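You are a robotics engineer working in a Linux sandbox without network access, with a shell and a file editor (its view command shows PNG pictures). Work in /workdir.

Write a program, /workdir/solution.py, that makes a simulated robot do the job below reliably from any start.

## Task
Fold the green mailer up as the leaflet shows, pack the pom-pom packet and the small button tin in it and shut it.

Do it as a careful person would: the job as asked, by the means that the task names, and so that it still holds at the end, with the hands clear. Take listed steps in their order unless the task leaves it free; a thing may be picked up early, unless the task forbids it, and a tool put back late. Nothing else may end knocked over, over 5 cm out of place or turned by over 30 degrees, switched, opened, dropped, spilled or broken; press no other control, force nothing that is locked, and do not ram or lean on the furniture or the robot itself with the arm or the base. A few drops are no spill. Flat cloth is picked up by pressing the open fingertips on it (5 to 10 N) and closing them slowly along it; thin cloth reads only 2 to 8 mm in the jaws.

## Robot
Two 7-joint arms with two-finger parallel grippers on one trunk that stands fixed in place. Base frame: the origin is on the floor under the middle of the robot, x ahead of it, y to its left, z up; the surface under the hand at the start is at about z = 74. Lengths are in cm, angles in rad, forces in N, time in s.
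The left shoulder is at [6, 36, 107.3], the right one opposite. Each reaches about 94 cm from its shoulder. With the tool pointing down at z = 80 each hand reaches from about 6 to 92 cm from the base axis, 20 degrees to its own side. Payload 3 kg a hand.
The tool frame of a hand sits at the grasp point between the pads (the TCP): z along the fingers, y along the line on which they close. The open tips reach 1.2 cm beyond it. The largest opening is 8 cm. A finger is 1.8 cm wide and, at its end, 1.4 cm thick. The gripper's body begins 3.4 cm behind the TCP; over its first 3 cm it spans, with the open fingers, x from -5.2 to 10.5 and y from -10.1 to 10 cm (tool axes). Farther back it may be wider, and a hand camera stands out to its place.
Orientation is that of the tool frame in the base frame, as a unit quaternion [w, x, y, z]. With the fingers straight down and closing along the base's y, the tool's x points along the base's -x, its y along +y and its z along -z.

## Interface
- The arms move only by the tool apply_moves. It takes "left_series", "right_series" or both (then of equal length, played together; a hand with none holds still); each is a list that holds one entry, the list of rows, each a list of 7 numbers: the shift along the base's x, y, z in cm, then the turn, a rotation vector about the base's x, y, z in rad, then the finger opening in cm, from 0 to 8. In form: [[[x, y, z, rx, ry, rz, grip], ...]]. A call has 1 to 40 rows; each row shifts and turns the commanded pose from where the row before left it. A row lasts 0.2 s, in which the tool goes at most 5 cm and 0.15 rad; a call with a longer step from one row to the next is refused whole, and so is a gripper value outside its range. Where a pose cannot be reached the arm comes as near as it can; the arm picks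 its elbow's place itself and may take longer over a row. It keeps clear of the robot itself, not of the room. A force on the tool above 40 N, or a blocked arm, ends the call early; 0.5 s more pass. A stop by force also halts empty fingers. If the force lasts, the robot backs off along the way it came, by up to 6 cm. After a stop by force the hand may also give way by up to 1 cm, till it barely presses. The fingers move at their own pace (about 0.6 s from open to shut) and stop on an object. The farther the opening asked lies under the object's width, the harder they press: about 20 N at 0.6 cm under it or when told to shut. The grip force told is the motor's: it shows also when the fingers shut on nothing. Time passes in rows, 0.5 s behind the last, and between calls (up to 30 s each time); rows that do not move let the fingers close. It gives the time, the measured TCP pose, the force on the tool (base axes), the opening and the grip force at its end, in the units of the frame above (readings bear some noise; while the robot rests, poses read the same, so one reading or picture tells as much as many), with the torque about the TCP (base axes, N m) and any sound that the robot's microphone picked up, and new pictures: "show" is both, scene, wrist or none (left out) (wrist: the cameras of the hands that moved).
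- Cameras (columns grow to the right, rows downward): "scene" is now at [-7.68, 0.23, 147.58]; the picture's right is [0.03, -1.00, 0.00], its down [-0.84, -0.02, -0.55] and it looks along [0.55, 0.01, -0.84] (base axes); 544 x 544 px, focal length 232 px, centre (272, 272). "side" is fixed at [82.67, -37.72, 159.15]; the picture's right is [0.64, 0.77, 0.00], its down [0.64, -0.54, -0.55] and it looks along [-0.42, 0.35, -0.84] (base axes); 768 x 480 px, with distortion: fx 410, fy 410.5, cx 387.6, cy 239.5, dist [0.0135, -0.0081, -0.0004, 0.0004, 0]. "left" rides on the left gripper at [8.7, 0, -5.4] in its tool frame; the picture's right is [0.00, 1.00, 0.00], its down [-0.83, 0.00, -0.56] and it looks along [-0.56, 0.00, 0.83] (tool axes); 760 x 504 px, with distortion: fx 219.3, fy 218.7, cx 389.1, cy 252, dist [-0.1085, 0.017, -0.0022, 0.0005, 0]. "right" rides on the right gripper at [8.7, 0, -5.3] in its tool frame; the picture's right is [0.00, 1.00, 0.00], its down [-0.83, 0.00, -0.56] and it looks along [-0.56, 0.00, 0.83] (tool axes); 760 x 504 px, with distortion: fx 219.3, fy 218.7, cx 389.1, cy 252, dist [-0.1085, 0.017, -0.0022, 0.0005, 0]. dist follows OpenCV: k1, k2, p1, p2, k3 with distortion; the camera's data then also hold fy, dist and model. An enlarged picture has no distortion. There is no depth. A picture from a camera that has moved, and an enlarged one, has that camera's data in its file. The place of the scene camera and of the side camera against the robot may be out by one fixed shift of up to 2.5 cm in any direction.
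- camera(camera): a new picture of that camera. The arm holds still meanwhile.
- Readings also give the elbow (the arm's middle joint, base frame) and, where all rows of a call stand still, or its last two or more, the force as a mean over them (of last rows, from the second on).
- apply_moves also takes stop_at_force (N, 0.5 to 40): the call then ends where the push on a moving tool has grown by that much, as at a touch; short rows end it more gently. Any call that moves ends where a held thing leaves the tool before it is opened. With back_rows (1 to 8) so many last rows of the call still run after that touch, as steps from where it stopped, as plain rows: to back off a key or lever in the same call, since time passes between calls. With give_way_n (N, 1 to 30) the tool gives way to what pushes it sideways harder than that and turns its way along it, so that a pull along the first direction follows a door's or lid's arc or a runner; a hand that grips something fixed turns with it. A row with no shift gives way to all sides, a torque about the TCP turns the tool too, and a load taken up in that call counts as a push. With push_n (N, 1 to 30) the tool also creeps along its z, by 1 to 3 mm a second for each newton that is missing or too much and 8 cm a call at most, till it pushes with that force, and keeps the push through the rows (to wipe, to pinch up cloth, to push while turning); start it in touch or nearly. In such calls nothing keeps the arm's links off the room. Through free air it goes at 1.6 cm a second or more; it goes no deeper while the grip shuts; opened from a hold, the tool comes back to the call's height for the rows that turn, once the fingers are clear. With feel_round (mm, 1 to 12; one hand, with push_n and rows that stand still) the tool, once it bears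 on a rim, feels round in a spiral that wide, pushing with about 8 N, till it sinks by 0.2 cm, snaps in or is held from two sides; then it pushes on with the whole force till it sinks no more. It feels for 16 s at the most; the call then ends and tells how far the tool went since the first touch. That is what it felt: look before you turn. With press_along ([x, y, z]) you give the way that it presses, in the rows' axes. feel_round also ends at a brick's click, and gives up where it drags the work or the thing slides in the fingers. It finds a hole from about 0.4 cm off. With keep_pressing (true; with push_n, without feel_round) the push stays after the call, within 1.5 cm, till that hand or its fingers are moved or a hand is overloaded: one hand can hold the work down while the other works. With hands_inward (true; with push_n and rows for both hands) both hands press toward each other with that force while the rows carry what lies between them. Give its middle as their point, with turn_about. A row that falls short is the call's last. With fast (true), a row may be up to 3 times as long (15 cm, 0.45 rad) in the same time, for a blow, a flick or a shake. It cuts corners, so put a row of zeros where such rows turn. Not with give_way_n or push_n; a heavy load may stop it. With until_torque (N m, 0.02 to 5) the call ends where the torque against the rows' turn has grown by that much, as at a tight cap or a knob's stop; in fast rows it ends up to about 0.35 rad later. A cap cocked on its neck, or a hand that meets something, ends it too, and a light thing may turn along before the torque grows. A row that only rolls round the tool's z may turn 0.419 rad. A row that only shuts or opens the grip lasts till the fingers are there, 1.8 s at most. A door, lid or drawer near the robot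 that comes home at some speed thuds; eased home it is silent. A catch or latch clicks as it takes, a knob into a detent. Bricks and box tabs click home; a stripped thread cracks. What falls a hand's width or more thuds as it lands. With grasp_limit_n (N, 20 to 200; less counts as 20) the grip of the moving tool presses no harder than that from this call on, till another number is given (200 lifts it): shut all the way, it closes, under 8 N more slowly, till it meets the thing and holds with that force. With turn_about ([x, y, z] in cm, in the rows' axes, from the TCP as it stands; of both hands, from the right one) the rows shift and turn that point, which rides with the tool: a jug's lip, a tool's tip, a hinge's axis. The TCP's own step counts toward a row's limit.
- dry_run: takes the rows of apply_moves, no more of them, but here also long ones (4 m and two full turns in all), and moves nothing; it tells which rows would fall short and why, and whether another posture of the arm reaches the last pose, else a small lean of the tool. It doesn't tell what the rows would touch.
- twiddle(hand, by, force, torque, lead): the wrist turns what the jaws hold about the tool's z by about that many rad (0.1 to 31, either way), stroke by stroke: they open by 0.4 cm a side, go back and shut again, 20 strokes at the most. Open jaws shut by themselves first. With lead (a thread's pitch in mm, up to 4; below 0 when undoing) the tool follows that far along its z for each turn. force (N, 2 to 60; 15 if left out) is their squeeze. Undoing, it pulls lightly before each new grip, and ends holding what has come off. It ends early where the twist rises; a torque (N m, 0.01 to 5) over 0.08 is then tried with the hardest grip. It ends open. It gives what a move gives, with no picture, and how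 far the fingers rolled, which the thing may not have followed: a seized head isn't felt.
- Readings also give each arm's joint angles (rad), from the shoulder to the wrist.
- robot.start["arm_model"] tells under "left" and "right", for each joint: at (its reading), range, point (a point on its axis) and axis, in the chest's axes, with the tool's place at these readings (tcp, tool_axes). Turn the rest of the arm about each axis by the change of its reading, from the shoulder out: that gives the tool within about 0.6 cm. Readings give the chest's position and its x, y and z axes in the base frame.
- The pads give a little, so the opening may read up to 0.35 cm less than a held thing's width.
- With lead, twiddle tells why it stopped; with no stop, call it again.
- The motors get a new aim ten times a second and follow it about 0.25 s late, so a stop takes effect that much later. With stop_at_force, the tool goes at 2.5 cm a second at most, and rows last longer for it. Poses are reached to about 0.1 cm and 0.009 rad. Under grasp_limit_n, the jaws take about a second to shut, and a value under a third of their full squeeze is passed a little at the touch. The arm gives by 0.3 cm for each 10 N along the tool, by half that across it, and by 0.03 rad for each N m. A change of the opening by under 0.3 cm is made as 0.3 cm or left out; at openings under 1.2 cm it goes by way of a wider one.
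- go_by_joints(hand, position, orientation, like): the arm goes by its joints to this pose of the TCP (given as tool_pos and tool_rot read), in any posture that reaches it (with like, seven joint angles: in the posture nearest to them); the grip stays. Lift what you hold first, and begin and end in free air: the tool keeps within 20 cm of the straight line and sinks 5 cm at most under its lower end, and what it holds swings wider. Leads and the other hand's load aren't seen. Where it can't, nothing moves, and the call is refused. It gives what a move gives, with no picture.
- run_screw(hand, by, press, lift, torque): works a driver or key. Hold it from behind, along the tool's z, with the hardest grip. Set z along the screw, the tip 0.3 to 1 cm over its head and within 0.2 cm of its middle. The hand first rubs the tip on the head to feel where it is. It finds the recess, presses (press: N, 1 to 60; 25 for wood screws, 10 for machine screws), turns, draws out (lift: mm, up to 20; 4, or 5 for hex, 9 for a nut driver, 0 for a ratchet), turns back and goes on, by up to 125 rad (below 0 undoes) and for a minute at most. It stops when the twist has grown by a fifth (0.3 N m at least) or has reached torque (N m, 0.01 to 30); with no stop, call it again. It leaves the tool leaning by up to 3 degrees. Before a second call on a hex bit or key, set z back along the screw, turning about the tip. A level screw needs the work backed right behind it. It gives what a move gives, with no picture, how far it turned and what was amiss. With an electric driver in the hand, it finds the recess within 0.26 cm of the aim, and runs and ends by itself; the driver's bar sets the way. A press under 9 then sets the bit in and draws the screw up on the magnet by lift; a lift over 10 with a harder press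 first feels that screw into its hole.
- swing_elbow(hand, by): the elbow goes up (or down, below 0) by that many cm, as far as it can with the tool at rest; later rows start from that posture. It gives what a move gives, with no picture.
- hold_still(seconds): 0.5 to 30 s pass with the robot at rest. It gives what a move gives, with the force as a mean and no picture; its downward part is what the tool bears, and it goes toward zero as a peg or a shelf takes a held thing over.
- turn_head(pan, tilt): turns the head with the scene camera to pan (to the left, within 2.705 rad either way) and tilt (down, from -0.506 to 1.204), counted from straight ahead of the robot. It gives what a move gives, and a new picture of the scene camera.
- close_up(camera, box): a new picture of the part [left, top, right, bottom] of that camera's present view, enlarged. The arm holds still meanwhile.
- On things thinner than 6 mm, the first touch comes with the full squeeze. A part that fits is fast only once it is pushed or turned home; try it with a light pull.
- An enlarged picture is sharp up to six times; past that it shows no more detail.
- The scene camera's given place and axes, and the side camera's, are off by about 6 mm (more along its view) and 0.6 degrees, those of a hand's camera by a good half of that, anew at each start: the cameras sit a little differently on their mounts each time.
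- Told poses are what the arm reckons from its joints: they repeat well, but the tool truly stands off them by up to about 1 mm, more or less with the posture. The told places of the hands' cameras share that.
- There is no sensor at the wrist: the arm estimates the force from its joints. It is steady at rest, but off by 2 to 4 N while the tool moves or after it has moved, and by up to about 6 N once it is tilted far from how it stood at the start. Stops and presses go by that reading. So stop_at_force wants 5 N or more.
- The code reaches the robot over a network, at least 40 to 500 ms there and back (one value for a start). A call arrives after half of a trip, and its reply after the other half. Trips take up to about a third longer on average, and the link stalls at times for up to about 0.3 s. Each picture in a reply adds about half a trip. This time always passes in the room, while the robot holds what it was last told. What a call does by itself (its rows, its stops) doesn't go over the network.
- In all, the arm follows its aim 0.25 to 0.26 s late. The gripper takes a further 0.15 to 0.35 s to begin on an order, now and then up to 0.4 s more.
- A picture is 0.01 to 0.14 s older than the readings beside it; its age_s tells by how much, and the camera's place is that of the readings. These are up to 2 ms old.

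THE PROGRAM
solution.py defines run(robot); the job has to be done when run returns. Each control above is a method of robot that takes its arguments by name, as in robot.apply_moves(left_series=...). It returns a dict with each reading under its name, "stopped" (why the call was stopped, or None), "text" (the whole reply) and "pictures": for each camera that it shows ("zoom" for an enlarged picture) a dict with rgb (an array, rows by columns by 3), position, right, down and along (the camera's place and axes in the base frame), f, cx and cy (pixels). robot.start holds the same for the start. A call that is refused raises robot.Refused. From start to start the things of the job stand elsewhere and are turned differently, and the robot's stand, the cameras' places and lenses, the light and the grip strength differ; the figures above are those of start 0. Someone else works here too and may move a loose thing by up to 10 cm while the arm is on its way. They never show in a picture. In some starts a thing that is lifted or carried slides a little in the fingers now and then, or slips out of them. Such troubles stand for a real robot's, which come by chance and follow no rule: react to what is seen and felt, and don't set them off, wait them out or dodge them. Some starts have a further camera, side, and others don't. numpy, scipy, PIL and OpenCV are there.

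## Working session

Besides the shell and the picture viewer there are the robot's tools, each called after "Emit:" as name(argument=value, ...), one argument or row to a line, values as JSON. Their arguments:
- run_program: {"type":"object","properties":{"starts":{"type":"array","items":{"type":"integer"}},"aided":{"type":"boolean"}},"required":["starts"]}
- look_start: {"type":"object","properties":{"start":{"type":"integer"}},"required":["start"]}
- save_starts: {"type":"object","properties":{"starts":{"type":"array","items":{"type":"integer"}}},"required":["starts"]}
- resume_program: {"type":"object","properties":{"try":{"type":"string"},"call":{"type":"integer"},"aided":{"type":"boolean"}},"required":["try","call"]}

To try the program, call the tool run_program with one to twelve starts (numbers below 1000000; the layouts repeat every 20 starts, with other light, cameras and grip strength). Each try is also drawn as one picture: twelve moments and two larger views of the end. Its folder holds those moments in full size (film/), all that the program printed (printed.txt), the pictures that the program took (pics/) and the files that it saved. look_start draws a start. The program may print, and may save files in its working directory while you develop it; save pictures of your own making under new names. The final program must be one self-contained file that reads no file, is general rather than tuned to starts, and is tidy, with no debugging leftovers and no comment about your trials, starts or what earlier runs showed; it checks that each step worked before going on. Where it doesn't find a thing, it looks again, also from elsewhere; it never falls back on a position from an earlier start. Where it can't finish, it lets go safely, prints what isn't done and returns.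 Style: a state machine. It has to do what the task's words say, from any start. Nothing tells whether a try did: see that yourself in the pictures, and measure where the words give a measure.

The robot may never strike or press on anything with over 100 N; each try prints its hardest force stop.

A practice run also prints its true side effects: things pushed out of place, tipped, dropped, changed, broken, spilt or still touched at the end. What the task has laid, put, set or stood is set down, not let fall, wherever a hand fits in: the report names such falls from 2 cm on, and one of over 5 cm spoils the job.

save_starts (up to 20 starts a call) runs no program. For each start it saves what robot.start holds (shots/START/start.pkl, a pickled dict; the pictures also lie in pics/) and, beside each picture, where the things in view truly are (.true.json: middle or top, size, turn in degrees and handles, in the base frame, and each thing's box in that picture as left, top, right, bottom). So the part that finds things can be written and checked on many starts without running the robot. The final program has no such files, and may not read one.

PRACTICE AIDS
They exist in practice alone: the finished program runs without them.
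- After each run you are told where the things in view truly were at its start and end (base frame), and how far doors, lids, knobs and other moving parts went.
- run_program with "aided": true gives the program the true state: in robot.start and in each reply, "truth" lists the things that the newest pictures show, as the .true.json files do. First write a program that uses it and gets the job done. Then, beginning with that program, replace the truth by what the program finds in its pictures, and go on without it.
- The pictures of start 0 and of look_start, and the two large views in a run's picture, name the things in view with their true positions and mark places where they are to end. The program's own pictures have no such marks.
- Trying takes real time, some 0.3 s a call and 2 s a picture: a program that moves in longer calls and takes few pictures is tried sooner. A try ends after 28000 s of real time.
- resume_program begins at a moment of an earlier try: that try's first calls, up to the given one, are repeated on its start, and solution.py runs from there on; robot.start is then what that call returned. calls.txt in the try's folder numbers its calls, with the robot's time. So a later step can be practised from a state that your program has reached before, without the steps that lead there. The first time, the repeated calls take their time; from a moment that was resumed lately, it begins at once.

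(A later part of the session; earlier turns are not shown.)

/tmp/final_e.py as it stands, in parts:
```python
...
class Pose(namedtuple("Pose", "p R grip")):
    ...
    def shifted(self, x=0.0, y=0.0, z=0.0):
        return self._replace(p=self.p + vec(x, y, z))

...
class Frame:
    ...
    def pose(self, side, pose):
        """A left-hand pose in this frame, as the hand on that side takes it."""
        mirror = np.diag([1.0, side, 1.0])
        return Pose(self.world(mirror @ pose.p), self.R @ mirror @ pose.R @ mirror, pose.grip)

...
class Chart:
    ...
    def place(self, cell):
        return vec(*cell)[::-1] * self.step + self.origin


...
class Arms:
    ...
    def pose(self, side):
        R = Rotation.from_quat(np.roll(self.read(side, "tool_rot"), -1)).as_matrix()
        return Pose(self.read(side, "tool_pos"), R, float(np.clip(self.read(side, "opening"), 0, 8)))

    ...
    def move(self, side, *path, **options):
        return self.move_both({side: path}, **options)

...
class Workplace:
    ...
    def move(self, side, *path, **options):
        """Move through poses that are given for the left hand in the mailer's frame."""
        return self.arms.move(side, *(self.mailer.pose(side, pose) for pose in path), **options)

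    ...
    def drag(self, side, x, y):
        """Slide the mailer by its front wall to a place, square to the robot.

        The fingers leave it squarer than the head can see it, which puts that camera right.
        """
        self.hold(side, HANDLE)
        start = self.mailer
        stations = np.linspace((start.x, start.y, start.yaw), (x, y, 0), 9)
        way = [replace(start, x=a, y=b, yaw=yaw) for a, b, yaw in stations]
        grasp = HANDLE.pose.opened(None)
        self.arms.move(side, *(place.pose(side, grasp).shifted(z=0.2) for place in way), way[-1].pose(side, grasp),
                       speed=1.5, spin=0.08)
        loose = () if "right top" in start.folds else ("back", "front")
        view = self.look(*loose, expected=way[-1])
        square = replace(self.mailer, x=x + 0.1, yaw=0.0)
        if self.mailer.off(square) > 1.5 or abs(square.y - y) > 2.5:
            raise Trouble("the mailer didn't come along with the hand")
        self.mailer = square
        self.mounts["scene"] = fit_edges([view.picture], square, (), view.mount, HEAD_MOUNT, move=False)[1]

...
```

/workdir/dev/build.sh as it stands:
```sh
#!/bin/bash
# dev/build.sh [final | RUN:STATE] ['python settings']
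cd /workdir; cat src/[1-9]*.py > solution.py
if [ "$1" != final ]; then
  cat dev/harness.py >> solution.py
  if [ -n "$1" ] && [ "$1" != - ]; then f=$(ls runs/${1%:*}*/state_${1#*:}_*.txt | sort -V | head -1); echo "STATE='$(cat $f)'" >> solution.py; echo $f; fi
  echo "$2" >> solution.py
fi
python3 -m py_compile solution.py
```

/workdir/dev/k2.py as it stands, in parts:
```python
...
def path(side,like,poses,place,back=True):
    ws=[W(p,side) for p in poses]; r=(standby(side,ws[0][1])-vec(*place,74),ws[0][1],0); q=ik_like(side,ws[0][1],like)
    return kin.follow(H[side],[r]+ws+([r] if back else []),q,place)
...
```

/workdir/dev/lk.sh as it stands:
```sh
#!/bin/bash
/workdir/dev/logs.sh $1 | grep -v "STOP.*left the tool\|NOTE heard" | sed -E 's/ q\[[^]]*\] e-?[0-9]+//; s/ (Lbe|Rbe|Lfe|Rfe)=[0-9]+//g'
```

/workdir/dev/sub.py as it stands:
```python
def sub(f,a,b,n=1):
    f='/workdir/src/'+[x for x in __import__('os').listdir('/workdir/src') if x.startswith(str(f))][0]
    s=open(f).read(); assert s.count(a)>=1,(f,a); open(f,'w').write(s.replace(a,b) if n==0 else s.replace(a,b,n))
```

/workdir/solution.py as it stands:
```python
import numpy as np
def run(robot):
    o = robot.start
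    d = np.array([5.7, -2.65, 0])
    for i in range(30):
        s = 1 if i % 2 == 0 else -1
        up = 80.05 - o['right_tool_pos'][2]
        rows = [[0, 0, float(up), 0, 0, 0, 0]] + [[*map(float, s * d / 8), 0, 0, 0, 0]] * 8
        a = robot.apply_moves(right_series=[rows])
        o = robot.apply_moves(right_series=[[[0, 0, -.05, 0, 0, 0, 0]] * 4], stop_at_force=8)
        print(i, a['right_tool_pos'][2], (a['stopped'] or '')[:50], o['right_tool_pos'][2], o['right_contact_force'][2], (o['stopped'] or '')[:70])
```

```bash
cd /workdir; python3 - <<'E'
import sys; sys.path.insert(0,'/workdir/dev')
from sub import sub
sub(6, """        self.arms.move(side, *(place.pose(side, grasp).shifted(z=0.2) for place in way), way[-1].pose(side, grasp),
                       speed=1.5, spin=0.08)
""", """        self.arms.move(side, *(place.pose(side, grasp).shifted(z=0.2) for place in way), speed=1.5, spin=0.08)
        self.arms.move(side, way[-1].pose(side, grasp), speed=0.05, stop_at_force=8)
""")
E
dev/build.sh final; diff /tmp/final_e.py solution.py; cp solution.py /tmp/final_f.py; awk 'length>120' solution.py | wc -l
```

```text
1174,1175c1174,1175
<         self.arms.move(side, *(place.pose(side, grasp).shifted(z=0.2) for place in way), way[-1].pose(side, grasp),
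<                        speed=1.5, spin=0.08)
---
>         self.arms.move(side, *(place.pose(side, grasp).shifted(z=0.2) for place in way), speed=1.5, spin=0.08)
>         self.arms.move(side, way[-1].pose(side, grasp), speed=0.05, stop_at_force=8)
0
```

Emit:
run_program(
  starts=[188,189,190,191,193,194,195,196,197,198,199,212],
)

```text
start 188: the program ran to its end; ended at 1080 s after 565 calls; force stops 0; side effects: none; picture: runs/119_start188/film.png
truly, at the start (base frame, cm): green mailer middle [52.5, 4.2, 74.1], turned -27.0 degrees; pom-pom packet middle [54.8, 38.3, 74.9], turned -125.0 degrees; green mailer inside top [52.7, 4.6, 74.3], turned -27.0 degrees; small button tin middle [45.7, -21.4, 74.9], turned 88.0 degrees; green mailer left lid wing middle [51.0, 24.5, 74.1], turned to 0.0 degrees (shut 90.0, open 0.0); green mailer left back ear middle [46.2, 17.1, 74.1], turned to 0.0 degrees (shut 90.0, open 0.0); green mailer right front ear middle [58.9, -8.7, 74.1], turned to -0.0 degrees (shut 90.0, open 0.0); green mailer front wall middle [48.6, -3.6, 74.1], turned to 0.0 degrees (shut 90.0, open 0.0); green mailer lid middle [60.4, 19.8, 74.1], turned to -0.0 degrees (shut 90.0, open 0.0); green mailer tuck flap middle [64.1, 27.1, 74.1], turned to -0.0 degrees (shut 90.0, open 0.0); green mailer left inner wall middle [35.2, 13.0, 74.1], turned to 0.0 degrees (shut 90.0, open 0.0); green mailer left wall top middle [38.3, 11.4, 74.1], turned to -0.0 degrees (shut 90.0, open 0.0); green mailer right outer wall middle [63.7, -1.4, 74.1], turned to -0.0 degrees (shut 90.0, open 0.0); green mailer left outer wall middle [41.4, 9.8, 74.1], turned to -0.0 degrees (shut 90.0, open 0.0); green mailer back wall middle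 [56.5, 12.1, 74.1], turned to -0.0 degrees (shut 90.0, open 0.0); green mailer right wall top middle [66.8, -3.0, 74.1], turned to 0.0 degrees (shut 90.0, open 0.0)
truly, at the end (base frame, cm): green mailer middle [52.1, 0.1, 74.1], turned -87.0 degrees; pom-pom packet middle [52.4, 3.0, 75.2], turned -177.0 degrees; green mailer inside top [52.5, 0.1, 74.3], turned -87.0 degrees; small button tin middle [52.4, -2.8, 75.2], turned 92.0 degrees; green mailer left wall top middle [51.7, 9.1, 80.5], turned to 87.3 degrees (shut 90.0, open 0.0); green mailer right wall top middle [52.6, -9.0, 80.5], turned to 89.8 degrees (shut 90.0, open 0.0); green mailer left outer wall middle [51.6, 9.4, 77.3], turned to 89.6 degrees (shut 90.0, open 0.0); green mailer right front ear middle [49.4, -9.1, 77.2], turned to 89.5 degrees (shut 90.0, open 0.0); green mailer left front ear middle [48.5, 8.9, 77.2], turned to 89.5 degrees (shut 90.0, open 0.0); green mailer right outer wall middle [52.6, -9.3, 77.3], turned to 89.6 degrees (shut 90.0, open 0.0); green mailer left lid wing middle [51.8, 8.3, 77.9], turned to 89.2 degrees (shut 90.0, open 0.0); green mailer left inner wall middle [51.7, 8.7, 77.4], turned to 92.0 degrees (shut 90.0, open 0.0); green mailer right lid wing middle [52.7, -8.1, 77.9], turned to 91.7 degrees (shut 90.0, open 0.0); green mailer right inner wall middle [52.6, -8.6, 77.4], turned to 89.5 degrees (shut 90.0, open 0.0); green mailer left back ear middle [54.8, 9.2, 77.1], turned to 89.5 degrees (shut 90.0, open 0.0); green mailer right back ear middle [55.7, -8.8, 77.1], turned to 89.5 degrees (shut 90.0, open 0.0)
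truly, parts that move: green mailer left lid wing turns from 90 (shut) to 0 (open) degrees: 0 at the start, -2.2 to 153.2 on the way, 89.2 at the end; green mailer left back ear turns from 90 (shut) to 0 (open) degrees: 0 at the start, -49.4 to 155.9 on the way, 89.5 at the end; green mailer right front ear turns from 90 (shut) to 0 (open) degrees: -0 at the start, -40.8 to 139.6 on the way, 89.5 at the end; green mailer front wall turns from 90 (shut) to 0 (open) degrees: 0 at the start, 0 to 150.1 on the way, 89.3 at the end; green mailer lid turns from 90 (shut) to 0 (open) degrees: -0 at the start, -39.7 to 91.5 on the way, 91.5 at the end; green mailer tuck flap turns from 90 (shut) to 0 (open) degrees: -0 at the start, -1.1 to 115.6 on the way, 88.1 at the end; green mailer left inner wall turns from 90 (shut) to 0 (open) degrees: 0 at the start, 0 to 109.2 on the way, 92 at the end; green mailer left wall top turns from 90 (shut) to 0 (open) degrees: -0 at the start, -0.2 to 99.6 on the way, 87.3 at the end
Trying to loosen the back wall: stopped in row 17 (right hand): the held thing left the tool; the commanded pose is now the measured one
The mailer is folded, packed and shut.

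start 189: the program ran to its end; ended at 1075 s after 566 calls; force stops 0; side effects: none; picture: runs/119_start189/film.png
truly, at the start (base frame, cm): green mailer middle [48.4, -9.8, 74.1], turned -79.0 degrees; pom-pom packet middle [52.4, 18.7, 74.9], turned -60.0 degrees; green mailer inside top [48.8, -9.8, 74.3], turned -79.0 degrees; small button tin middle [42.3, -33.6, 74.9], turned -32.0 degrees; green mailer left lid wing middle [63.6, 3.8, 74.1], turned to 0.0 degrees (shut 90.0, open 0.0); green mailer left back ear middle [54.8, 3.1, 74.1], turned to 0.0 degrees (shut 90.0, open 0.0); green mailer right front ear middle [42.1, -22.8, 74.1], turned to -0.0 degrees (shut 90.0, open 0.0); green mailer right wall top middle [51.4, -25.5, 74.1], turned to 0.0 degrees (shut 90.0, open 0.0); green mailer right outer wall middle [50.8, -22.1, 74.1], turned to -0.0 degrees (shut 90.0, open 0.0); green mailer right inner wall middle [52.1, -28.9, 74.1], turned to 0.0 degrees (shut 90.0, open 0.0); green mailer left inner wall middle [44.8, 9.2, 74.1], turned to 0.0 degrees (shut 90.0, open 0.0); green mailer left wall top middle [45.4, 5.9, 74.1], turned to 0.0 degrees (shut 90.0, open 0.0); green mailer left outer wall middle [46.1, 2.4, 74.1], turned to -0.0 degrees (shut 90.0, open 0.0); end board middle [55.5, 45.3, 79.1], turned -90.0 degrees; green mailer front wall middle [39.8, -11.5, 74.1], turned to 0.0 degrees (shut 90.0, open 0.0); green mailer right back ear middle [59.1, -19.5, 74.1], turned to 0.0 degrees (shut 90.0, open 0.0)
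truly, at the end (base frame, cm): green mailer middle [52.4, 0.1, 74.1], turned -89.0 degrees; pom-pom packet middle [52.7, 3.1, 75.2], turned 0.0 degrees; green mailer inside top [52.8, 0.1, 74.3], turned -89.0 degrees; small button tin middle [52.0, -2.7, 75.2], turned -39.0 degrees; green mailer left wall top middle [52.3, 9.1, 80.4], turned to 91.2 degrees (shut 90.0, open 0.0); green mailer right wall top middle [52.5, -8.9, 80.5], turned to 90.3 degrees (shut 90.0, open 0.0); end board middle [55.5, 45.3, 79.1], turned -90.0 degrees; green mailer left outer wall middle [52.3, 9.5, 77.3], turned to 89.6 degrees (shut 90.0, open 0.0); green mailer left front ear middle [49.1, 9.1, 77.2], turned to 89.5 degrees (shut 90.0, open 0.0); green mailer right front ear middle [49.3, -8.9, 77.2], turned to 89.5 degrees (shut 90.0, open 0.0); green mailer right outer wall middle [52.5, -9.2, 77.3], turned to 89.6 degrees (shut 90.0, open 0.0); green mailer left lid wing middle [52.4, 8.2, 77.9], turned to 92.3 degrees (shut 90.0, open 0.0); green mailer left inner wall middle [52.3, 8.8, 77.3], turned to 88.2 degrees (shut 90.0, open 0.0); green mailer right lid wing middle [52.6, -8.0, 77.9], turned to 92.7 degrees (shut 90.0, open 0.0); green mailer right inner wall middle [52.5, -8.5, 77.3], turned to 89.1 degrees (shut 90.0, open 0.0); green mailer left back ear middle [55.4, 9.2, 77.1], turned to 89.5 degrees (shut 90.0, open 0.0)
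truly, parts that move: green mailer left lid wing turns from 90 (shut) to 0 (open) degrees: 0 at the start, -2.8 to 158.6 on the way, 92.3 at the end; green mailer left back ear turns from 90 (shut) to 0 (open) degrees: 0 at the start, -44.4 to 156.8 on the way, 89.5 at the end; green mailer right front ear turns from 90 (shut) to 0 (open) degrees: -0 at the start, -42.6 to 139.9 on the way, 89.5 at the end; green mailer right wall top turns from 90 (shut) to 0 (open) degrees: 0 at the start, -0.1 to 98.8 on the way, 90.3 at the end; green mailer right outer wall turns from 90 (shut) to 0 (open) degrees: -0 at the start, -0.2 to 90.4 on the way, 89.6 at the end; green mailer right inner wall turns from 90 (shut) to 0 (open) degrees: 0 at the start, 0 to 111.9 on the way, 89.1 at the end; green mailer left inner wall turns from 90 (shut) to 0 (open) degrees: 0 at the start, 0 to 103.6 on the way, 88.2 at the end; green mailer left wall top turns from 90 (shut) to 0 (open) degrees: 0 at the start, -0.2 to 99.5 on the way, 91.2 at the end
Trying to pack the button tin: the button tin isn't under the hand
The mailer is folded, packed and shut.

start 190: the program ran to its end; ended at 1163 s after 563 calls; force stops 0; side effects: none; picture: runs/119_start190/film.png
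truly, at the start (base frame, cm): green mailer middle [47.2, 4.4, 74.1], turned 148.0 degrees; pom-pom packet middle [38.6, 41.7, 74.9], turned -117.0 degrees; green mailer inside top [47.0, 4.1, 74.3], turned 148.0 degrees; small button tin middle [56.1, -21.8, 74.9], turned 111.0 degrees; green mailer left lid wing middle [46.8, -16.0, 74.1], turned to 0.0 degrees (shut 90.0, open 0.0); green mailer left back ear middle [52.3, -9.1, 74.1], turned to 0.0 degrees (shut 90.0, open 0.0); green mailer left inner wall middle [63.6, -5.9, 74.1], turned to 0.0 degrees (shut 90.0, open 0.0); green mailer left wall top middle [60.7, -4.1, 74.1], turned to 0.0 degrees (shut 90.0, open 0.0); green mailer left outer wall middle [57.8, -2.3, 74.1], turned to -0.0 degrees (shut 90.0, open 0.0); end board middle [50.5, 55.3, 79.1], turned -90.0 degrees; green mailer right front ear middle [42.1, 17.8, 74.1], turned to -0.0 degrees (shut 90.0, open 0.0); green mailer lid middle [37.9, -10.4, 74.1], turned to -0.0 degrees (shut 90.0, open 0.0); green mailer front wall middle [51.8, 11.8, 74.1], turned to 0.0 degrees (shut 90.0, open 0.0); green mailer back wall middle [42.5, -3.1, 74.1], turned to -0.0 degrees (shut 90.0, open 0.0); green mailer tuck flap middle [33.5, -17.4, 74.1], turned to -0.0 degrees (shut 90.0, open 0.0); green mailer left front ear middle [61.5, 5.6, 74.1], turned to -0.0 degrees (shut 90.0, open 0.0)
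truly, at the end (base frame, cm): green mailer middle [52.2, 0.3, 74.1], turned -89.0 degrees; pom-pom packet middle [52.2, 3.1, 75.2], turned -179.0 degrees; green mailer inside top [52.6, 0.3, 74.3], turned -89.0 degrees; small button tin middle [52.2, -2.7, 75.2], turned 113.0 degrees; green mailer left wall top middle [52.1, 9.3, 80.4], turned to 91.7 degrees (shut 90.0, open 0.0); green mailer right wall top middle [52.3, -8.8, 80.4], turned to 91.3 degrees (shut 90.0, open 0.0); green mailer left outer wall middle [52.1, 9.6, 77.3], turned to 89.6 degrees (shut 90.0, open 0.0); green mailer left front ear middle [48.9, 9.2, 77.2], turned to 89.5 degrees (shut 90.0, open 0.0); green mailer left lid wing middle [52.2, 8.4, 77.9], turned to 90.3 degrees (shut 90.0, open 0.0); green mailer right front ear middle [49.1, -8.8, 77.2], turned to 89.5 degrees (shut 90.0, open 0.0); green mailer right outer wall middle [52.3, -9.1, 77.3], turned to 89.6 degrees (shut 90.0, open 0.0); green mailer left inner wall middle [52.1, 8.9, 77.3], turned to 87.7 degrees (shut 90.0, open 0.0); green mailer right lid wing middle [52.4, -7.9, 77.9], turned to 91.9 degrees (shut 90.0, open 0.0); green mailer right inner wall middle [52.3, -8.4, 77.3], turned to 88.1 degrees (shut 90.0, open 0.0); green mailer left back ear middle [55.2, 9.3, 77.1], turned to 89.5 degrees (shut 90.0, open 0.0); green mailer right back ear middle [55.4, -8.7, 77.1], turned to 89.5 degrees (shut 90.0, open 0.0)
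truly, parts that move: green mailer left lid wing turns from 90 (shut) to 0 (open) degrees: 0 at the start, -2.6 to 154.5 on the way, 90.3 at the end; green mailer left back ear turns from 90 (shut) to 0 (open) degrees: 0 at the start, -42.4 to 155.6 on the way, 89.5 at the end; green mailer left inner wall turns from 90 (shut) to 0 (open) degrees: 0 at the start, 0 to 108 on the way, 87.7 at the end; green mailer left wall top turns from 90 (shut) to 0 (open) degrees: 0 at the start, -0.2 to 99.6 on the way, 91.7 at the end; green mailer left outer wall turns from 90 (shut) to 0 (open) degrees: -0 at the start, -0.8 to 90.4 on the way, 89.6 at the end; green mailer right front ear turns from 90 (shut) to 0 (open) degrees: -0 at the start, -42 to 138.7 on the way, 89.5 at the end; green mailer lid turns from 90 (shut) to 0 (open) degrees: -0 at the start, -39.7 to 91.5 on the way, 91.5 at the end; green mailer front wall turns from 90 (shut) to 0 (open) degrees: 0 at the start, 0 to 150.3 on the way, 89.2 at the end
The mailer is folded, packed and shut.

start 191: the program ran to its end; ended at 1103 s after 525 calls; force stops 0; side effects: none; picture: runs/119_start191/film.png
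truly, at the start (base frame, cm): green mailer middle [48.3, 3.5, 74.1], turned -98.0 degrees; pom-pom packet middle [54.3, 44.6, 74.9], turned 39.0 degrees; green mailer inside top [48.7, 3.4, 74.3], turned -98.0 degrees; small button tin middle [53.1, -24.8, 74.9], turned -66.0 degrees; green mailer right inner wall middle [45.5, -15.7, 74.1], turned to 0.0 degrees (shut 90.0, open 0.0); green mailer right wall top middle [46.0, -12.3, 74.1], turned to 0.0 degrees (shut 90.0, open 0.0); green mailer right back ear middle [55.2, -9.1, 74.1], turned to 0.0 degrees (shut 90.0, open 0.0); green mailer right outer wall middle [46.5, -8.9, 74.1], turned to -0.0 degrees (shut 90.0, open 0.0); green mailer left inner wall middle [51.2, 22.7, 74.1], turned to 0.0 degrees (shut 90.0, open 0.0); green mailer right lid wing middle [64.1, -9.5, 74.1], turned to 0.0 degrees (shut 90.0, open 0.0); green mailer left wall top middle [50.7, 19.3, 74.1], turned to 0.0 degrees (shut 90.0, open 0.0); green mailer right front ear middle [38.1, -6.6, 74.1], turned to -0.0 degrees (shut 90.0, open 0.0); green mailer left outer wall middle [50.1, 15.9, 74.1], turned to -0.0 degrees (shut 90.0, open 0.0); green mailer left front ear middle [41.4, 16.1, 74.1], turned to -0.0 degrees (shut 90.0, open 0.0); green mailer back wall middle [57.0, 2.2, 74.1], turned to -0.0 degrees (shut 90.0, open 0.0); green mailer left back ear middle [58.6, 13.6, 74.1], turned to 0.0 degrees (shut 90.0, open 0.0)
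truly, at the end (base frame, cm): green mailer middle [52.1, 0.2, 74.1], turned -86.0 degrees; pom-pom packet middle [51.9, 3.4, 75.2], turned 4.0 degrees; green mailer inside top [52.5, 0.3, 74.3], turned -86.0 degrees; small button tin middle [52.2, -2.6, 75.2], turned -64.0 degrees; green mailer left wall top middle [51.4, 9.2, 80.5], turned to 88.1 degrees (shut 90.0, open 0.0); green mailer right wall top middle [52.7, -8.8, 80.5], turned to 89.9 degrees (shut 90.0, open 0.0); green mailer left outer wall middle [51.4, 9.6, 77.3], turned to 89.6 degrees (shut 90.0, open 0.0); green mailer left front ear middle [48.3, 9.0, 77.2], turned to 89.5 degrees (shut 90.0, open 0.0); green mailer right front ear middle [49.5, -9.0, 77.2], turned to 89.5 degrees (shut 90.0, open 0.0); green mailer left lid wing middle [51.6, 8.3, 77.9], turned to 92.0 degrees (shut 90.0, open 0.0); green mailer left inner wall middle [51.5, 8.9, 77.4], turned to 91.3 degrees (shut 90.0, open 0.0); green mailer right outer wall middle [52.7, -9.1, 77.3], turned to 89.6 degrees (shut 90.0, open 0.0); green mailer left back ear middle [54.5, 9.4, 77.1], turned to 89.5 degrees (shut 90.0, open 0.0); green mailer right inner wall middle [52.7, -8.4, 77.4], turned to 89.5 degrees (shut 90.0, open 0.0); green mailer right lid wing middle [52.8, -7.8, 77.9], turned to 92.9 degrees (shut 90.0, open 0.0); green mailer right back ear middle [55.8, -8.5, 77.1], turned to 89.5 degrees (shut 90.0, open 0.0)
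truly, parts that move: green mailer right inner wall turns from 90 (shut) to 0 (open) degrees: 0 at the start, 0 to 111.6 on the way, 89.5 at the end; green mailer right wall top turns from 90 (shut) to 0 (open) degrees: 0 at the start, -0.1 to 99.1 on the way, 89.9 at the end; green mailer right back ear turns from 90 (shut) to 0 (open) degrees: 0 at the start, -40.2 to 157.9 on the way, 89.5 at the end; green mailer right outer wall turns from 90 (shut) to 0 (open) degrees: -0 at the start, -0.2 to 90.4 on the way, 89.6 at the end; green mailer left inner wall turns from 90 (shut) to 0 (open) degrees: 0 at the start, 0 to 114.2 on the way, 91.3 at the end; green mailer right lid wing turns from 90 (shut) to 0 (open) degrees: 0 at the start, -0.1 to 159.2 on the way, 92.9 at the end; green mailer left wall top turns from 90 (shut) to 0 (open) degrees: 0 at the start, -0.1 to 99.7 on the way, 88.1 at the end; green mailer right front ear turns from 90 (shut) to 0 (open) degrees: -0 at the start, -39.4 to 138.5 on the way, 89.5 at the end
The mailer is folded, packed and shut.

start 193: the program ran to its end; ended at 1132 s after 568 calls; force stops 0; side effects: none; picture: runs/119_start193/film.png
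truly, at the start (base frame, cm): green mailer middle [41.0, 3.8, 74.1], turned -109.0 degrees; pom-pom packet middle [35.8, 29.4, 74.9], turned 108.0 degrees; green mailer inside top [41.4, 3.7, 74.3], turned -109.0 degrees; small button tin middle [37.2, -32.4, 74.9], turned -41.0 degrees; green mailer left inner wall middle [47.4, 22.1, 74.1], turned to 0.0 degrees (shut 90.0, open 0.0); green mailer left wall top middle [46.3, 18.9, 74.1], turned to 0.0 degrees (shut 90.0, open 0.0); green mailer left outer wall middle [45.1, 15.6, 74.1], turned to -0.0 degrees (shut 90.0, open 0.0); green mailer left front ear middle [36.6, 17.5, 74.1], turned to -0.0 degrees (shut 90.0, open 0.0); green mailer left back ear middle [53.0, 11.8, 74.1], turned to 0.0 degrees (shut 90.0, open 0.0); green mailer right lid wing middle [54.0, -11.9, 74.1], turned to 0.0 degrees (shut 90.0, open 0.0); green mailer right back ear middle [45.4, -9.9, 74.1], turned to 0.0 degrees (shut 90.0, open 0.0); green mailer left lid wing middle [61.0, 8.0, 74.1], turned to 0.0 degrees (shut 90.0, open 0.0); green mailer lid middle [57.5, -1.9, 74.1], turned to -0.0 degrees (shut 90.0, open 0.0); green mailer tuck flap middle [65.3, -4.7, 74.1], turned to -0.0 degrees (shut 90.0, open 0.0); green mailer front wall middle [32.7, 6.7, 74.1], turned to 0.0 degrees (shut 90.0, open 0.0); green mailer back wall middle [49.3, 0.9, 74.1], turned to -0.0 degrees (shut 90.0, open 0.0)
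truly, at the end (base frame, cm): green mailer middle [52.2, 0.7, 74.1], turned -86.0 degrees; pom-pom packet middle [52.2, 3.5, 75.2], turned -175.0 degrees; green mailer inside top [52.6, 0.7, 74.3], turned -86.0 degrees; small button tin middle [53.2, -2.3, 75.2], turned -35.0 degrees; green mailer left wall top middle [51.5, 9.7, 80.5], turned to 88.5 degrees (shut 90.0, open 0.0); green mailer right wall top middle [52.9, -8.3, 80.4], turned to 90.6 degrees (shut 90.0, open 0.0); green mailer left outer wall middle [51.5, 10.0, 77.3], turned to 89.6 degrees (shut 90.0, open 0.0); green mailer left front ear middle [48.4, 9.4, 77.2], turned to 89.5 degrees (shut 90.0, open 0.0); green mailer left lid wing middle [51.7, 8.7, 77.9], turned to 93.2 degrees (shut 90.0, open 0.0); green mailer left inner wall middle [51.6, 9.3, 77.4], turned to 90.9 degrees (shut 90.0, open 0.0); green mailer left back ear middle [54.6, 9.9, 77.1], turned to 89.5 degrees (shut 90.0, open 0.0); green mailer right front ear middle [49.7, -8.6, 77.2], turned to 89.5 degrees (shut 90.0, open 0.0); green mailer right outer wall middle [52.9, -8.7, 77.3], turned to 89.6 degrees (shut 90.0, open 0.0); green mailer right lid wing middle [53.0, -7.4, 77.9], turned to 92.6 degrees (shut 90.0, open 0.0); green mailer right inner wall middle [52.9, -7.9, 77.3], turned to 88.8 degrees (shut 90.0, open 0.0); green mailer right back ear middle [56.0, -8.1, 77.1], turned to 89.5 degrees (shut 90.0, open 0.0)
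truly, parts that move: green mailer left inner wall turns from 90 (shut) to 0 (open) degrees: 0 at the start, 0 to 110 on the way, 90.9 at the end; green mailer left wall top turns from 90 (shut) to 0 (open) degrees: 0 at the start, -0.2 to 99.5 on the way, 88.5 at the end; green mailer left outer wall turns from 90 (shut) to 0 (open) degrees: -0 at the start, -1.1 to 90.4 on the way, 89.6 at the end; green mailer left front ear turns from 90 (shut) to 0 (open) degrees: -0 at the start, -39.8 to 138.7 on the way, 89.5 at the end; green mailer left back ear turns from 90 (shut) to 0 (open) degrees: 0 at the start, -44.1 to 157.6 on the way, 89.5 at the end; green mailer right lid wing turns from 90 (shut) to 0 (open) degrees: 0 at the start, 0 to 158.8 on the way, 92.6 at the end; green mailer right back ear turns from 90 (shut) to 0 (open) degrees: 0 at the start, -44.1 to 161.1 on the way, 89.5 at the end; green mailer left lid wing turns from 90 (shut) to 0 (open) degrees: 0 at the start, -2.5 to 159.7 on the way, 93.2 at the end
Trying to make room for the blank: stopped in row 11 (right hand): the held thing left the tool; the commanded pose is now the measured one
The mailer is folded, packed and shut.

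start 194: the program ran to its end; ended at 1117 s after 570 calls; force stops 0; side effects: none; picture: runs/119_start194/film.png
truly, at the start (base frame, cm): green mailer middle [41.5, 1.4, 74.1], turned -90.0 degrees; pom-pom packet middle [45.9, 38.7, 74.9], turned 144.0 degrees; green mailer inside top [41.9, 1.4, 74.3], turned -90.0 degrees; small button tin middle [38.8, -35.1, 74.9], turned -34.0 degrees; end board middle [45.5, 55.3, 79.1], turned -90.0 degrees; green mailer right inner wall middle [41.4, -18.0, 74.1], turned to 0.0 degrees (shut 90.0, open 0.0); green mailer right back ear middle [50.1, -10.1, 74.1], turned to 0.0 degrees (shut 90.0, open 0.0); green mailer right lid wing middle [59.0, -9.2, 74.1], turned to 0.0 degrees (shut 90.0, open 0.0); green mailer left inner wall middle [41.6, 20.8, 74.1], turned to 0.0 degrees (shut 90.0, open 0.0); green mailer right wall top middle [41.4, -14.6, 74.1], turned to 0.0 degrees (shut 90.0, open 0.0); green mailer left lid wing middle [59.1, 11.8, 74.1], turned to 0.0 degrees (shut 90.0, open 0.0); green mailer left back ear middle [50.3, 12.9, 74.1], turned to 0.0 degrees (shut 90.0, open 0.0); green mailer left wall top middle [41.6, 17.4, 74.1], turned to 0.0 degrees (shut 90.0, open 0.0); mailer leaflet middle [81.6, -11.2, 87.3], turned -90.0 degrees; green mailer right outer wall middle [41.5, -11.1, 74.1], turned to -0.0 degrees (shut 90.0, open 0.0); green mailer left outer wall middle [41.6, 13.9, 74.1], turned to -0.0 degrees (shut 90.0, open 0.0)
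truly, at the end (base frame, cm): green mailer middle [52.1, 0.6, 74.1], turned -87.0 degrees; pom-pom packet middle [51.6, 3.6, 75.2], turned -177.0 degrees; green mailer inside top [52.5, 0.6, 74.3], turned -87.0 degrees; small button tin middle [51.8, -2.4, 75.2], turned -31.0 degrees; green mailer left wall top middle [51.6, 9.6, 80.5], turned to 87.3 degrees (shut 90.0, open 0.0); green mailer right wall top middle [52.6, -8.4, 80.4], turned to 91.1 degrees (shut 90.0, open 0.0); green mailer left outer wall middle [51.6, 9.9, 77.3], turned to 89.6 degrees (shut 90.0, open 0.0); green mailer left front ear middle [48.5, 9.4, 77.2], turned to 89.5 degrees (shut 90.0, open 0.0); green mailer left lid wing middle [51.8, 8.8, 77.9], turned to 89.1 degrees (shut 90.0, open 0.0); green mailer left inner wall middle [51.7, 9.2, 77.4], turned to 92.0 degrees (shut 90.0, open 0.0); green mailer right front ear middle [49.5, -8.6, 77.2], turned to 89.5 degrees (shut 90.0, open 0.0); green mailer left back ear middle [54.7, 9.7, 77.1], turned to 89.5 degrees (shut 90.0, open 0.0); green mailer right outer wall middle [52.7, -8.8, 77.3], turned to 89.6 degrees (shut 90.0, open 0.0); green mailer right lid wing middle [52.7, -7.6, 77.9], turned to 90.6 degrees (shut 90.0, open 0.0); green mailer right inner wall middle [52.6, -8.1, 77.3], turned to 88.3 degrees (shut 90.0, open 0.0); green mailer lid middle [52.2, 0.6, 80.2], turned to 91.5 degrees (shut 90.0, open 0.0)
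truly, parts that move: green mailer right inner wall turns from 90 (shut) to 0 (open) degrees: 0 at the start, 0 to 110.5 on the way, 88.3 at the end; green mailer right back ear turns from 90 (shut) to 0 (open) degrees: 0 at the start, -45.4 to 159.5 on the way, 89.5 at the end; green mailer right lid wing turns from 90 (shut) to 0 (open) degrees: 0 at the start, 0 to 155.9 on the way, 90.6 at the end; green mailer left inner wall turns from 90 (shut) to 0 (open) degrees: 0 at the start, 0 to 110.3 on the way, 92 at the end; green mailer right wall top turns from 90 (shut) to 0 (open) degrees: 0 at the start, -0.2 to 99.2 on the way, 91.1 at the end; green mailer left lid wing turns from 90 (shut) to 0 (open) degrees: 0 at the start, -3.3 to 151.9 on the way, 89.1 at the end; green mailer left back ear turns from 90 (shut) to 0 (open) degrees: 0 at the start, -45.4 to 154.4 on the way, 89.5 at the end; green mailer left wall top turns from 90 (shut) to 0 (open) degrees: 0 at the start, -0.1 to 99.3 on the way, 87.3 at the end
The mailer is folded, packed and shut.

start 195: the program ran to its end; ended at 992 s after 515 calls; force stops 0; side effects: none; picture: runs/119_start195/film.png
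truly, at the start (base frame, cm): green mailer middle [48.0, -5.0, 74.1], turned -71.0 degrees; pom-pom packet middle [48.7, 37.9, 74.9], turned 66.0 degrees; green mailer inside top [48.4, -4.8, 74.3], turned -71.0 degrees; small button tin middle [53.1, -38.1, 74.9], turned -72.0 degrees; green mailer right inner wall middle [54.4, -23.3, 74.1], turned to 0.0 degrees (shut 90.0, open 0.0); green mailer right wall top middle [53.3, -20.1, 74.1], turned to 0.0 degrees (shut 90.0, open 0.0); green mailer right outer wall middle [52.1, -16.8, 74.1], turned to -0.0 degrees (shut 90.0, open 0.0); green mailer left lid wing middle [61.1, 10.7, 74.1], turned to 0.0 degrees (shut 90.0, open 0.0); green mailer right front ear middle [43.6, -18.7, 74.1], turned to -0.0 degrees (shut 90.0, open 0.0); green mailer right back ear middle [60.0, -13.0, 74.1], turned to 0.0 degrees (shut 90.0, open 0.0); green mailer left back ear middle [52.5, 8.7, 74.1], turned to 0.0 degrees (shut 90.0, open 0.0); green mailer tuck flap middle [72.3, 3.5, 74.1], turned to -0.0 degrees (shut 90.0, open 0.0); green mailer lid middle [64.5, 0.8, 74.1], turned to -0.0 degrees (shut 90.0, open 0.0); green mailer front wall middle [39.8, -7.8, 74.1], turned to 0.0 degrees (shut 90.0, open 0.0); green mailer right lid wing middle [68.0, -9.2, 74.1], turned to 0.0 degrees (shut 90.0, open 0.0); green mailer back wall middle [56.4, -2.1, 74.1], turned to -0.0 degrees (shut 90.0, open 0.0)
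truly, at the end (base frame, cm): green mailer middle [52.2, 0.1, 74.1], turned -89.0 degrees; pom-pom packet middle [52.6, 3.0, 75.2], turned 2.0 degrees; green mailer inside top [52.6, 0.1, 74.3], turned -89.0 degrees; small button tin middle [52.1, -2.8, 75.2], turned -72.0 degrees; green mailer left wall top middle [52.1, 9.1, 80.5], turned to 89.6 degrees (shut 90.0, open 0.0); green mailer right wall top middle [52.4, -9.0, 80.4], turned to 90.7 degrees (shut 90.0, open 0.0); green mailer left outer wall middle [52.1, 9.4, 77.3], turned to 89.6 degrees (shut 90.0, open 0.0); green mailer left front ear middle [48.9, 9.0, 77.2], turned to 89.5 degrees (shut 90.0, open 0.0); green mailer right front ear middle [49.2, -9.0, 77.2], turned to 89.5 degrees (shut 90.0, open 0.0); green mailer right outer wall middle [52.4, -9.3, 77.3], turned to 89.6 degrees (shut 90.0, open 0.0); green mailer left lid wing middle [52.2, 8.3, 77.9], turned to 90.5 degrees (shut 90.0, open 0.0); green mailer left inner wall middle [52.1, 8.7, 77.4], turned to 89.7 degrees (shut 90.0, open 0.0); green mailer right lid wing middle [52.5, -8.0, 77.9], turned to 92.3 degrees (shut 90.0, open 0.0); green mailer right inner wall middle [52.3, -8.6, 77.3], turned to 88.6 degrees (shut 90.0, open 0.0); green mailer left back ear middle [55.2, 9.1, 77.1], turned to 89.5 degrees (shut 90.0, open 0.0); green mailer right back ear middle [55.4, -8.9, 77.1], turned to 89.5 degrees (shut 90.0, open 0.0)
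truly, parts that move: green mailer right inner wall turns from 90 (shut) to 0 (open) degrees: 0 at the start, 0 to 110.5 on the way, 88.6 at the end; green mailer right wall top turns from 90 (shut) to 0 (open) degrees: 0 at the start, -0.2 to 99.2 on the way, 90.7 at the end; green mailer right outer wall turns from 90 (shut) to 0 (open) degrees: -0 at the start, -0.2 to 90.4 on the way, 89.6 at the end; green mailer left lid wing turns from 90 (shut) to 0 (open) degrees: 0 at the start, -2.7 to 155.2 on the way, 90.5 at the end; green mailer right front ear turns from 90 (shut) to 0 (open) degrees: -0 at the start, -31.8 to 136.6 on the way, 89.5 at the end; green mailer right back ear turns from 90 (shut) to 0 (open) degrees: 0 at the start, -46.8 to 160.8 on the way, 89.5 at the end; green mailer left back ear turns from 90 (shut) to 0 (open) degrees: 0 at the start, -46.8 to 157.9 on the way, 89.5 at the end; green mailer tuck flap turns from 90 (shut) to 0 (open) degrees: -0 at the start, -0.1 to 117.2 on the way, 88.1 at the end
The mailer is folded, packed and shut.

start 196: the program ran to its end; ended at 1170 s after 616 calls; force stops 0; side effects: none; picture: runs/119_start196/film.png
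truly, at the start (base frame, cm): green mailer middle [53.7, -4.0, 74.1], turned -144.0 degrees; pom-pom packet middle [56.2, 21.6, 74.9], turned -4.0 degrees; green mailer inside top [54.0, -4.3, 74.3], turned -144.0 degrees; small button tin middle [46.4, -27.8, 74.9], turned -144.0 degrees; green mailer left front ear middle [57.8, 9.8, 74.1], turned to -0.0 degrees (shut 90.0, open 0.0); green mailer front wall middle [48.5, 3.1, 74.1], turned to 0.0 degrees (shut 90.0, open 0.0); green mailer left outer wall middle [63.8, 3.5, 74.1], turned to -0.0 degrees (shut 90.0, open 0.0); green mailer left wall top middle [66.6, 5.5, 74.1], turned to 0.0 degrees (shut 90.0, open 0.0); green mailer right front ear middle [39.4, -3.8, 74.1], turned to -0.0 degrees (shut 90.0, open 0.0); green mailer left inner wall middle [69.4, 7.6, 74.1], turned to 0.0 degrees (shut 90.0, open 0.0); green mailer right lid wing middle [55.7, -24.3, 74.1], turned to 0.0 degrees (shut 90.0, open 0.0); green mailer tuck flap middle [69.0, -24.7, 74.1], turned to -0.0 degrees (shut 90.0, open 0.0); green mailer lid middle [64.1, -18.0, 74.1], turned to -0.0 degrees (shut 90.0, open 0.0); green mailer left back ear middle [68.1, -4.1, 74.1], turned to 0.0 degrees (shut 90.0, open 0.0); green mailer right outer wall middle [43.7, -11.4, 74.1], turned to -0.0 degrees (shut 90.0, open 0.0); green mailer back wall middle [59.0, -11.1, 74.1], turned to -0.0 degrees (shut 90.0, open 0.0)
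truly, at the end (base frame, cm): green mailer middle [52.3, 0.1, 74.1], turned -88.0 degrees; pom-pom packet middle [52.6, 3.2, 75.2], turned 3.0 degrees; green mailer inside top [52.7, 0.1, 74.3], turned -88.0 degrees; small button tin middle [52.6, -2.9, 75.2], turned -148.0 degrees; green mailer left wall top middle [51.9, 9.1, 80.4], turned to 92.1 degrees (shut 90.0, open 0.0); green mailer right wall top middle [52.7, -8.9, 80.4], turned to 92.9 degrees (shut 90.0, open 0.0); green mailer left outer wall middle [51.9, 9.4, 77.3], turned to 89.6 degrees (shut 90.0, open 0.0); green mailer right front ear middle [49.5, -9.1, 77.2], turned to 89.5 degrees (shut 90.0, open 0.0); green mailer left front ear middle [48.7, 8.9, 77.2], turned to 89.5 degrees (shut 90.0, open 0.0); green mailer right outer wall middle [52.7, -9.3, 77.3], turned to 89.6 degrees (shut 90.0, open 0.0); green mailer left lid wing middle [52.1, 8.2, 77.9], turned to 91.2 degrees (shut 90.0, open 0.0); green mailer left inner wall middle [51.9, 8.7, 77.3], turned to 87.2 degrees (shut 90.0, open 0.0); green mailer right lid wing middle [52.8, -8.0, 77.9], turned to 92.6 degrees (shut 90.0, open 0.0); green mailer right inner wall middle [52.7, -8.6, 77.3], turned to 86.5 degrees (shut 90.0, open 0.0); green mailer left back ear middle [55.0, 9.2, 77.1], turned to 89.5 degrees (shut 90.0, open 0.0); green mailer right back ear middle [55.8, -8.8, 77.1], turned to 89.5 degrees (shut 90.0, open 0.0)
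truly, parts that move: green mailer left front ear turns from 90 (shut) to 0 (open) degrees: -0 at the start, -38.9 to 137.4 on the way, 89.5 at the end; green mailer front wall turns from 90 (shut) to 0 (open) degrees: 0 at the start, 0 to 149.6 on the way, 89.3 at the end; green mailer left outer wall turns from 90 (shut) to 0 (open) degrees: -0 at the start, -1 to 90.4 on the way, 89.6 at the end; green mailer left wall top turns from 90 (shut) to 0 (open) degrees: 0 at the start, -0.2 to 99.4 on the way, 92.1 at the end; green mailer right front ear turns from 90 (shut) to 0 (open) degrees: -0 at the start, -38.9 to 139.4 on the way, 89.5 at the end; green mailer left inner wall turns from 90 (shut) to 0 (open) degrees: 0 at the start, 0 to 102.2 on the way, 87.2 at the end; green mailer right lid wing turns from 90 (shut) to 0 (open) degrees: 0 at the start, -0.2 to 158.9 on the way, 92.6 at the end; green mailer tuck flap turns from 90 (shut) to 0 (open) degrees: -0 at the start, -0 to 115.8 on the way, 88.1 at the end
Trying to make room for the hands: the button tin isn't under the hand
Trying to pack the pom-pom packet: stopped in row 12 (left hand): the held thing left the tool; the commanded pose is now the measured one
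Trying to pack the button tin: stopped in row 3 (right hand): the held thing left the tool; the commanded pose is now the measured one
The mailer is folded, packed and shut.

start 197: the program ran to its end; ended at 1138 s after 555 calls; force stops 0; side effects: none; picture: runs/119_start197/film.png
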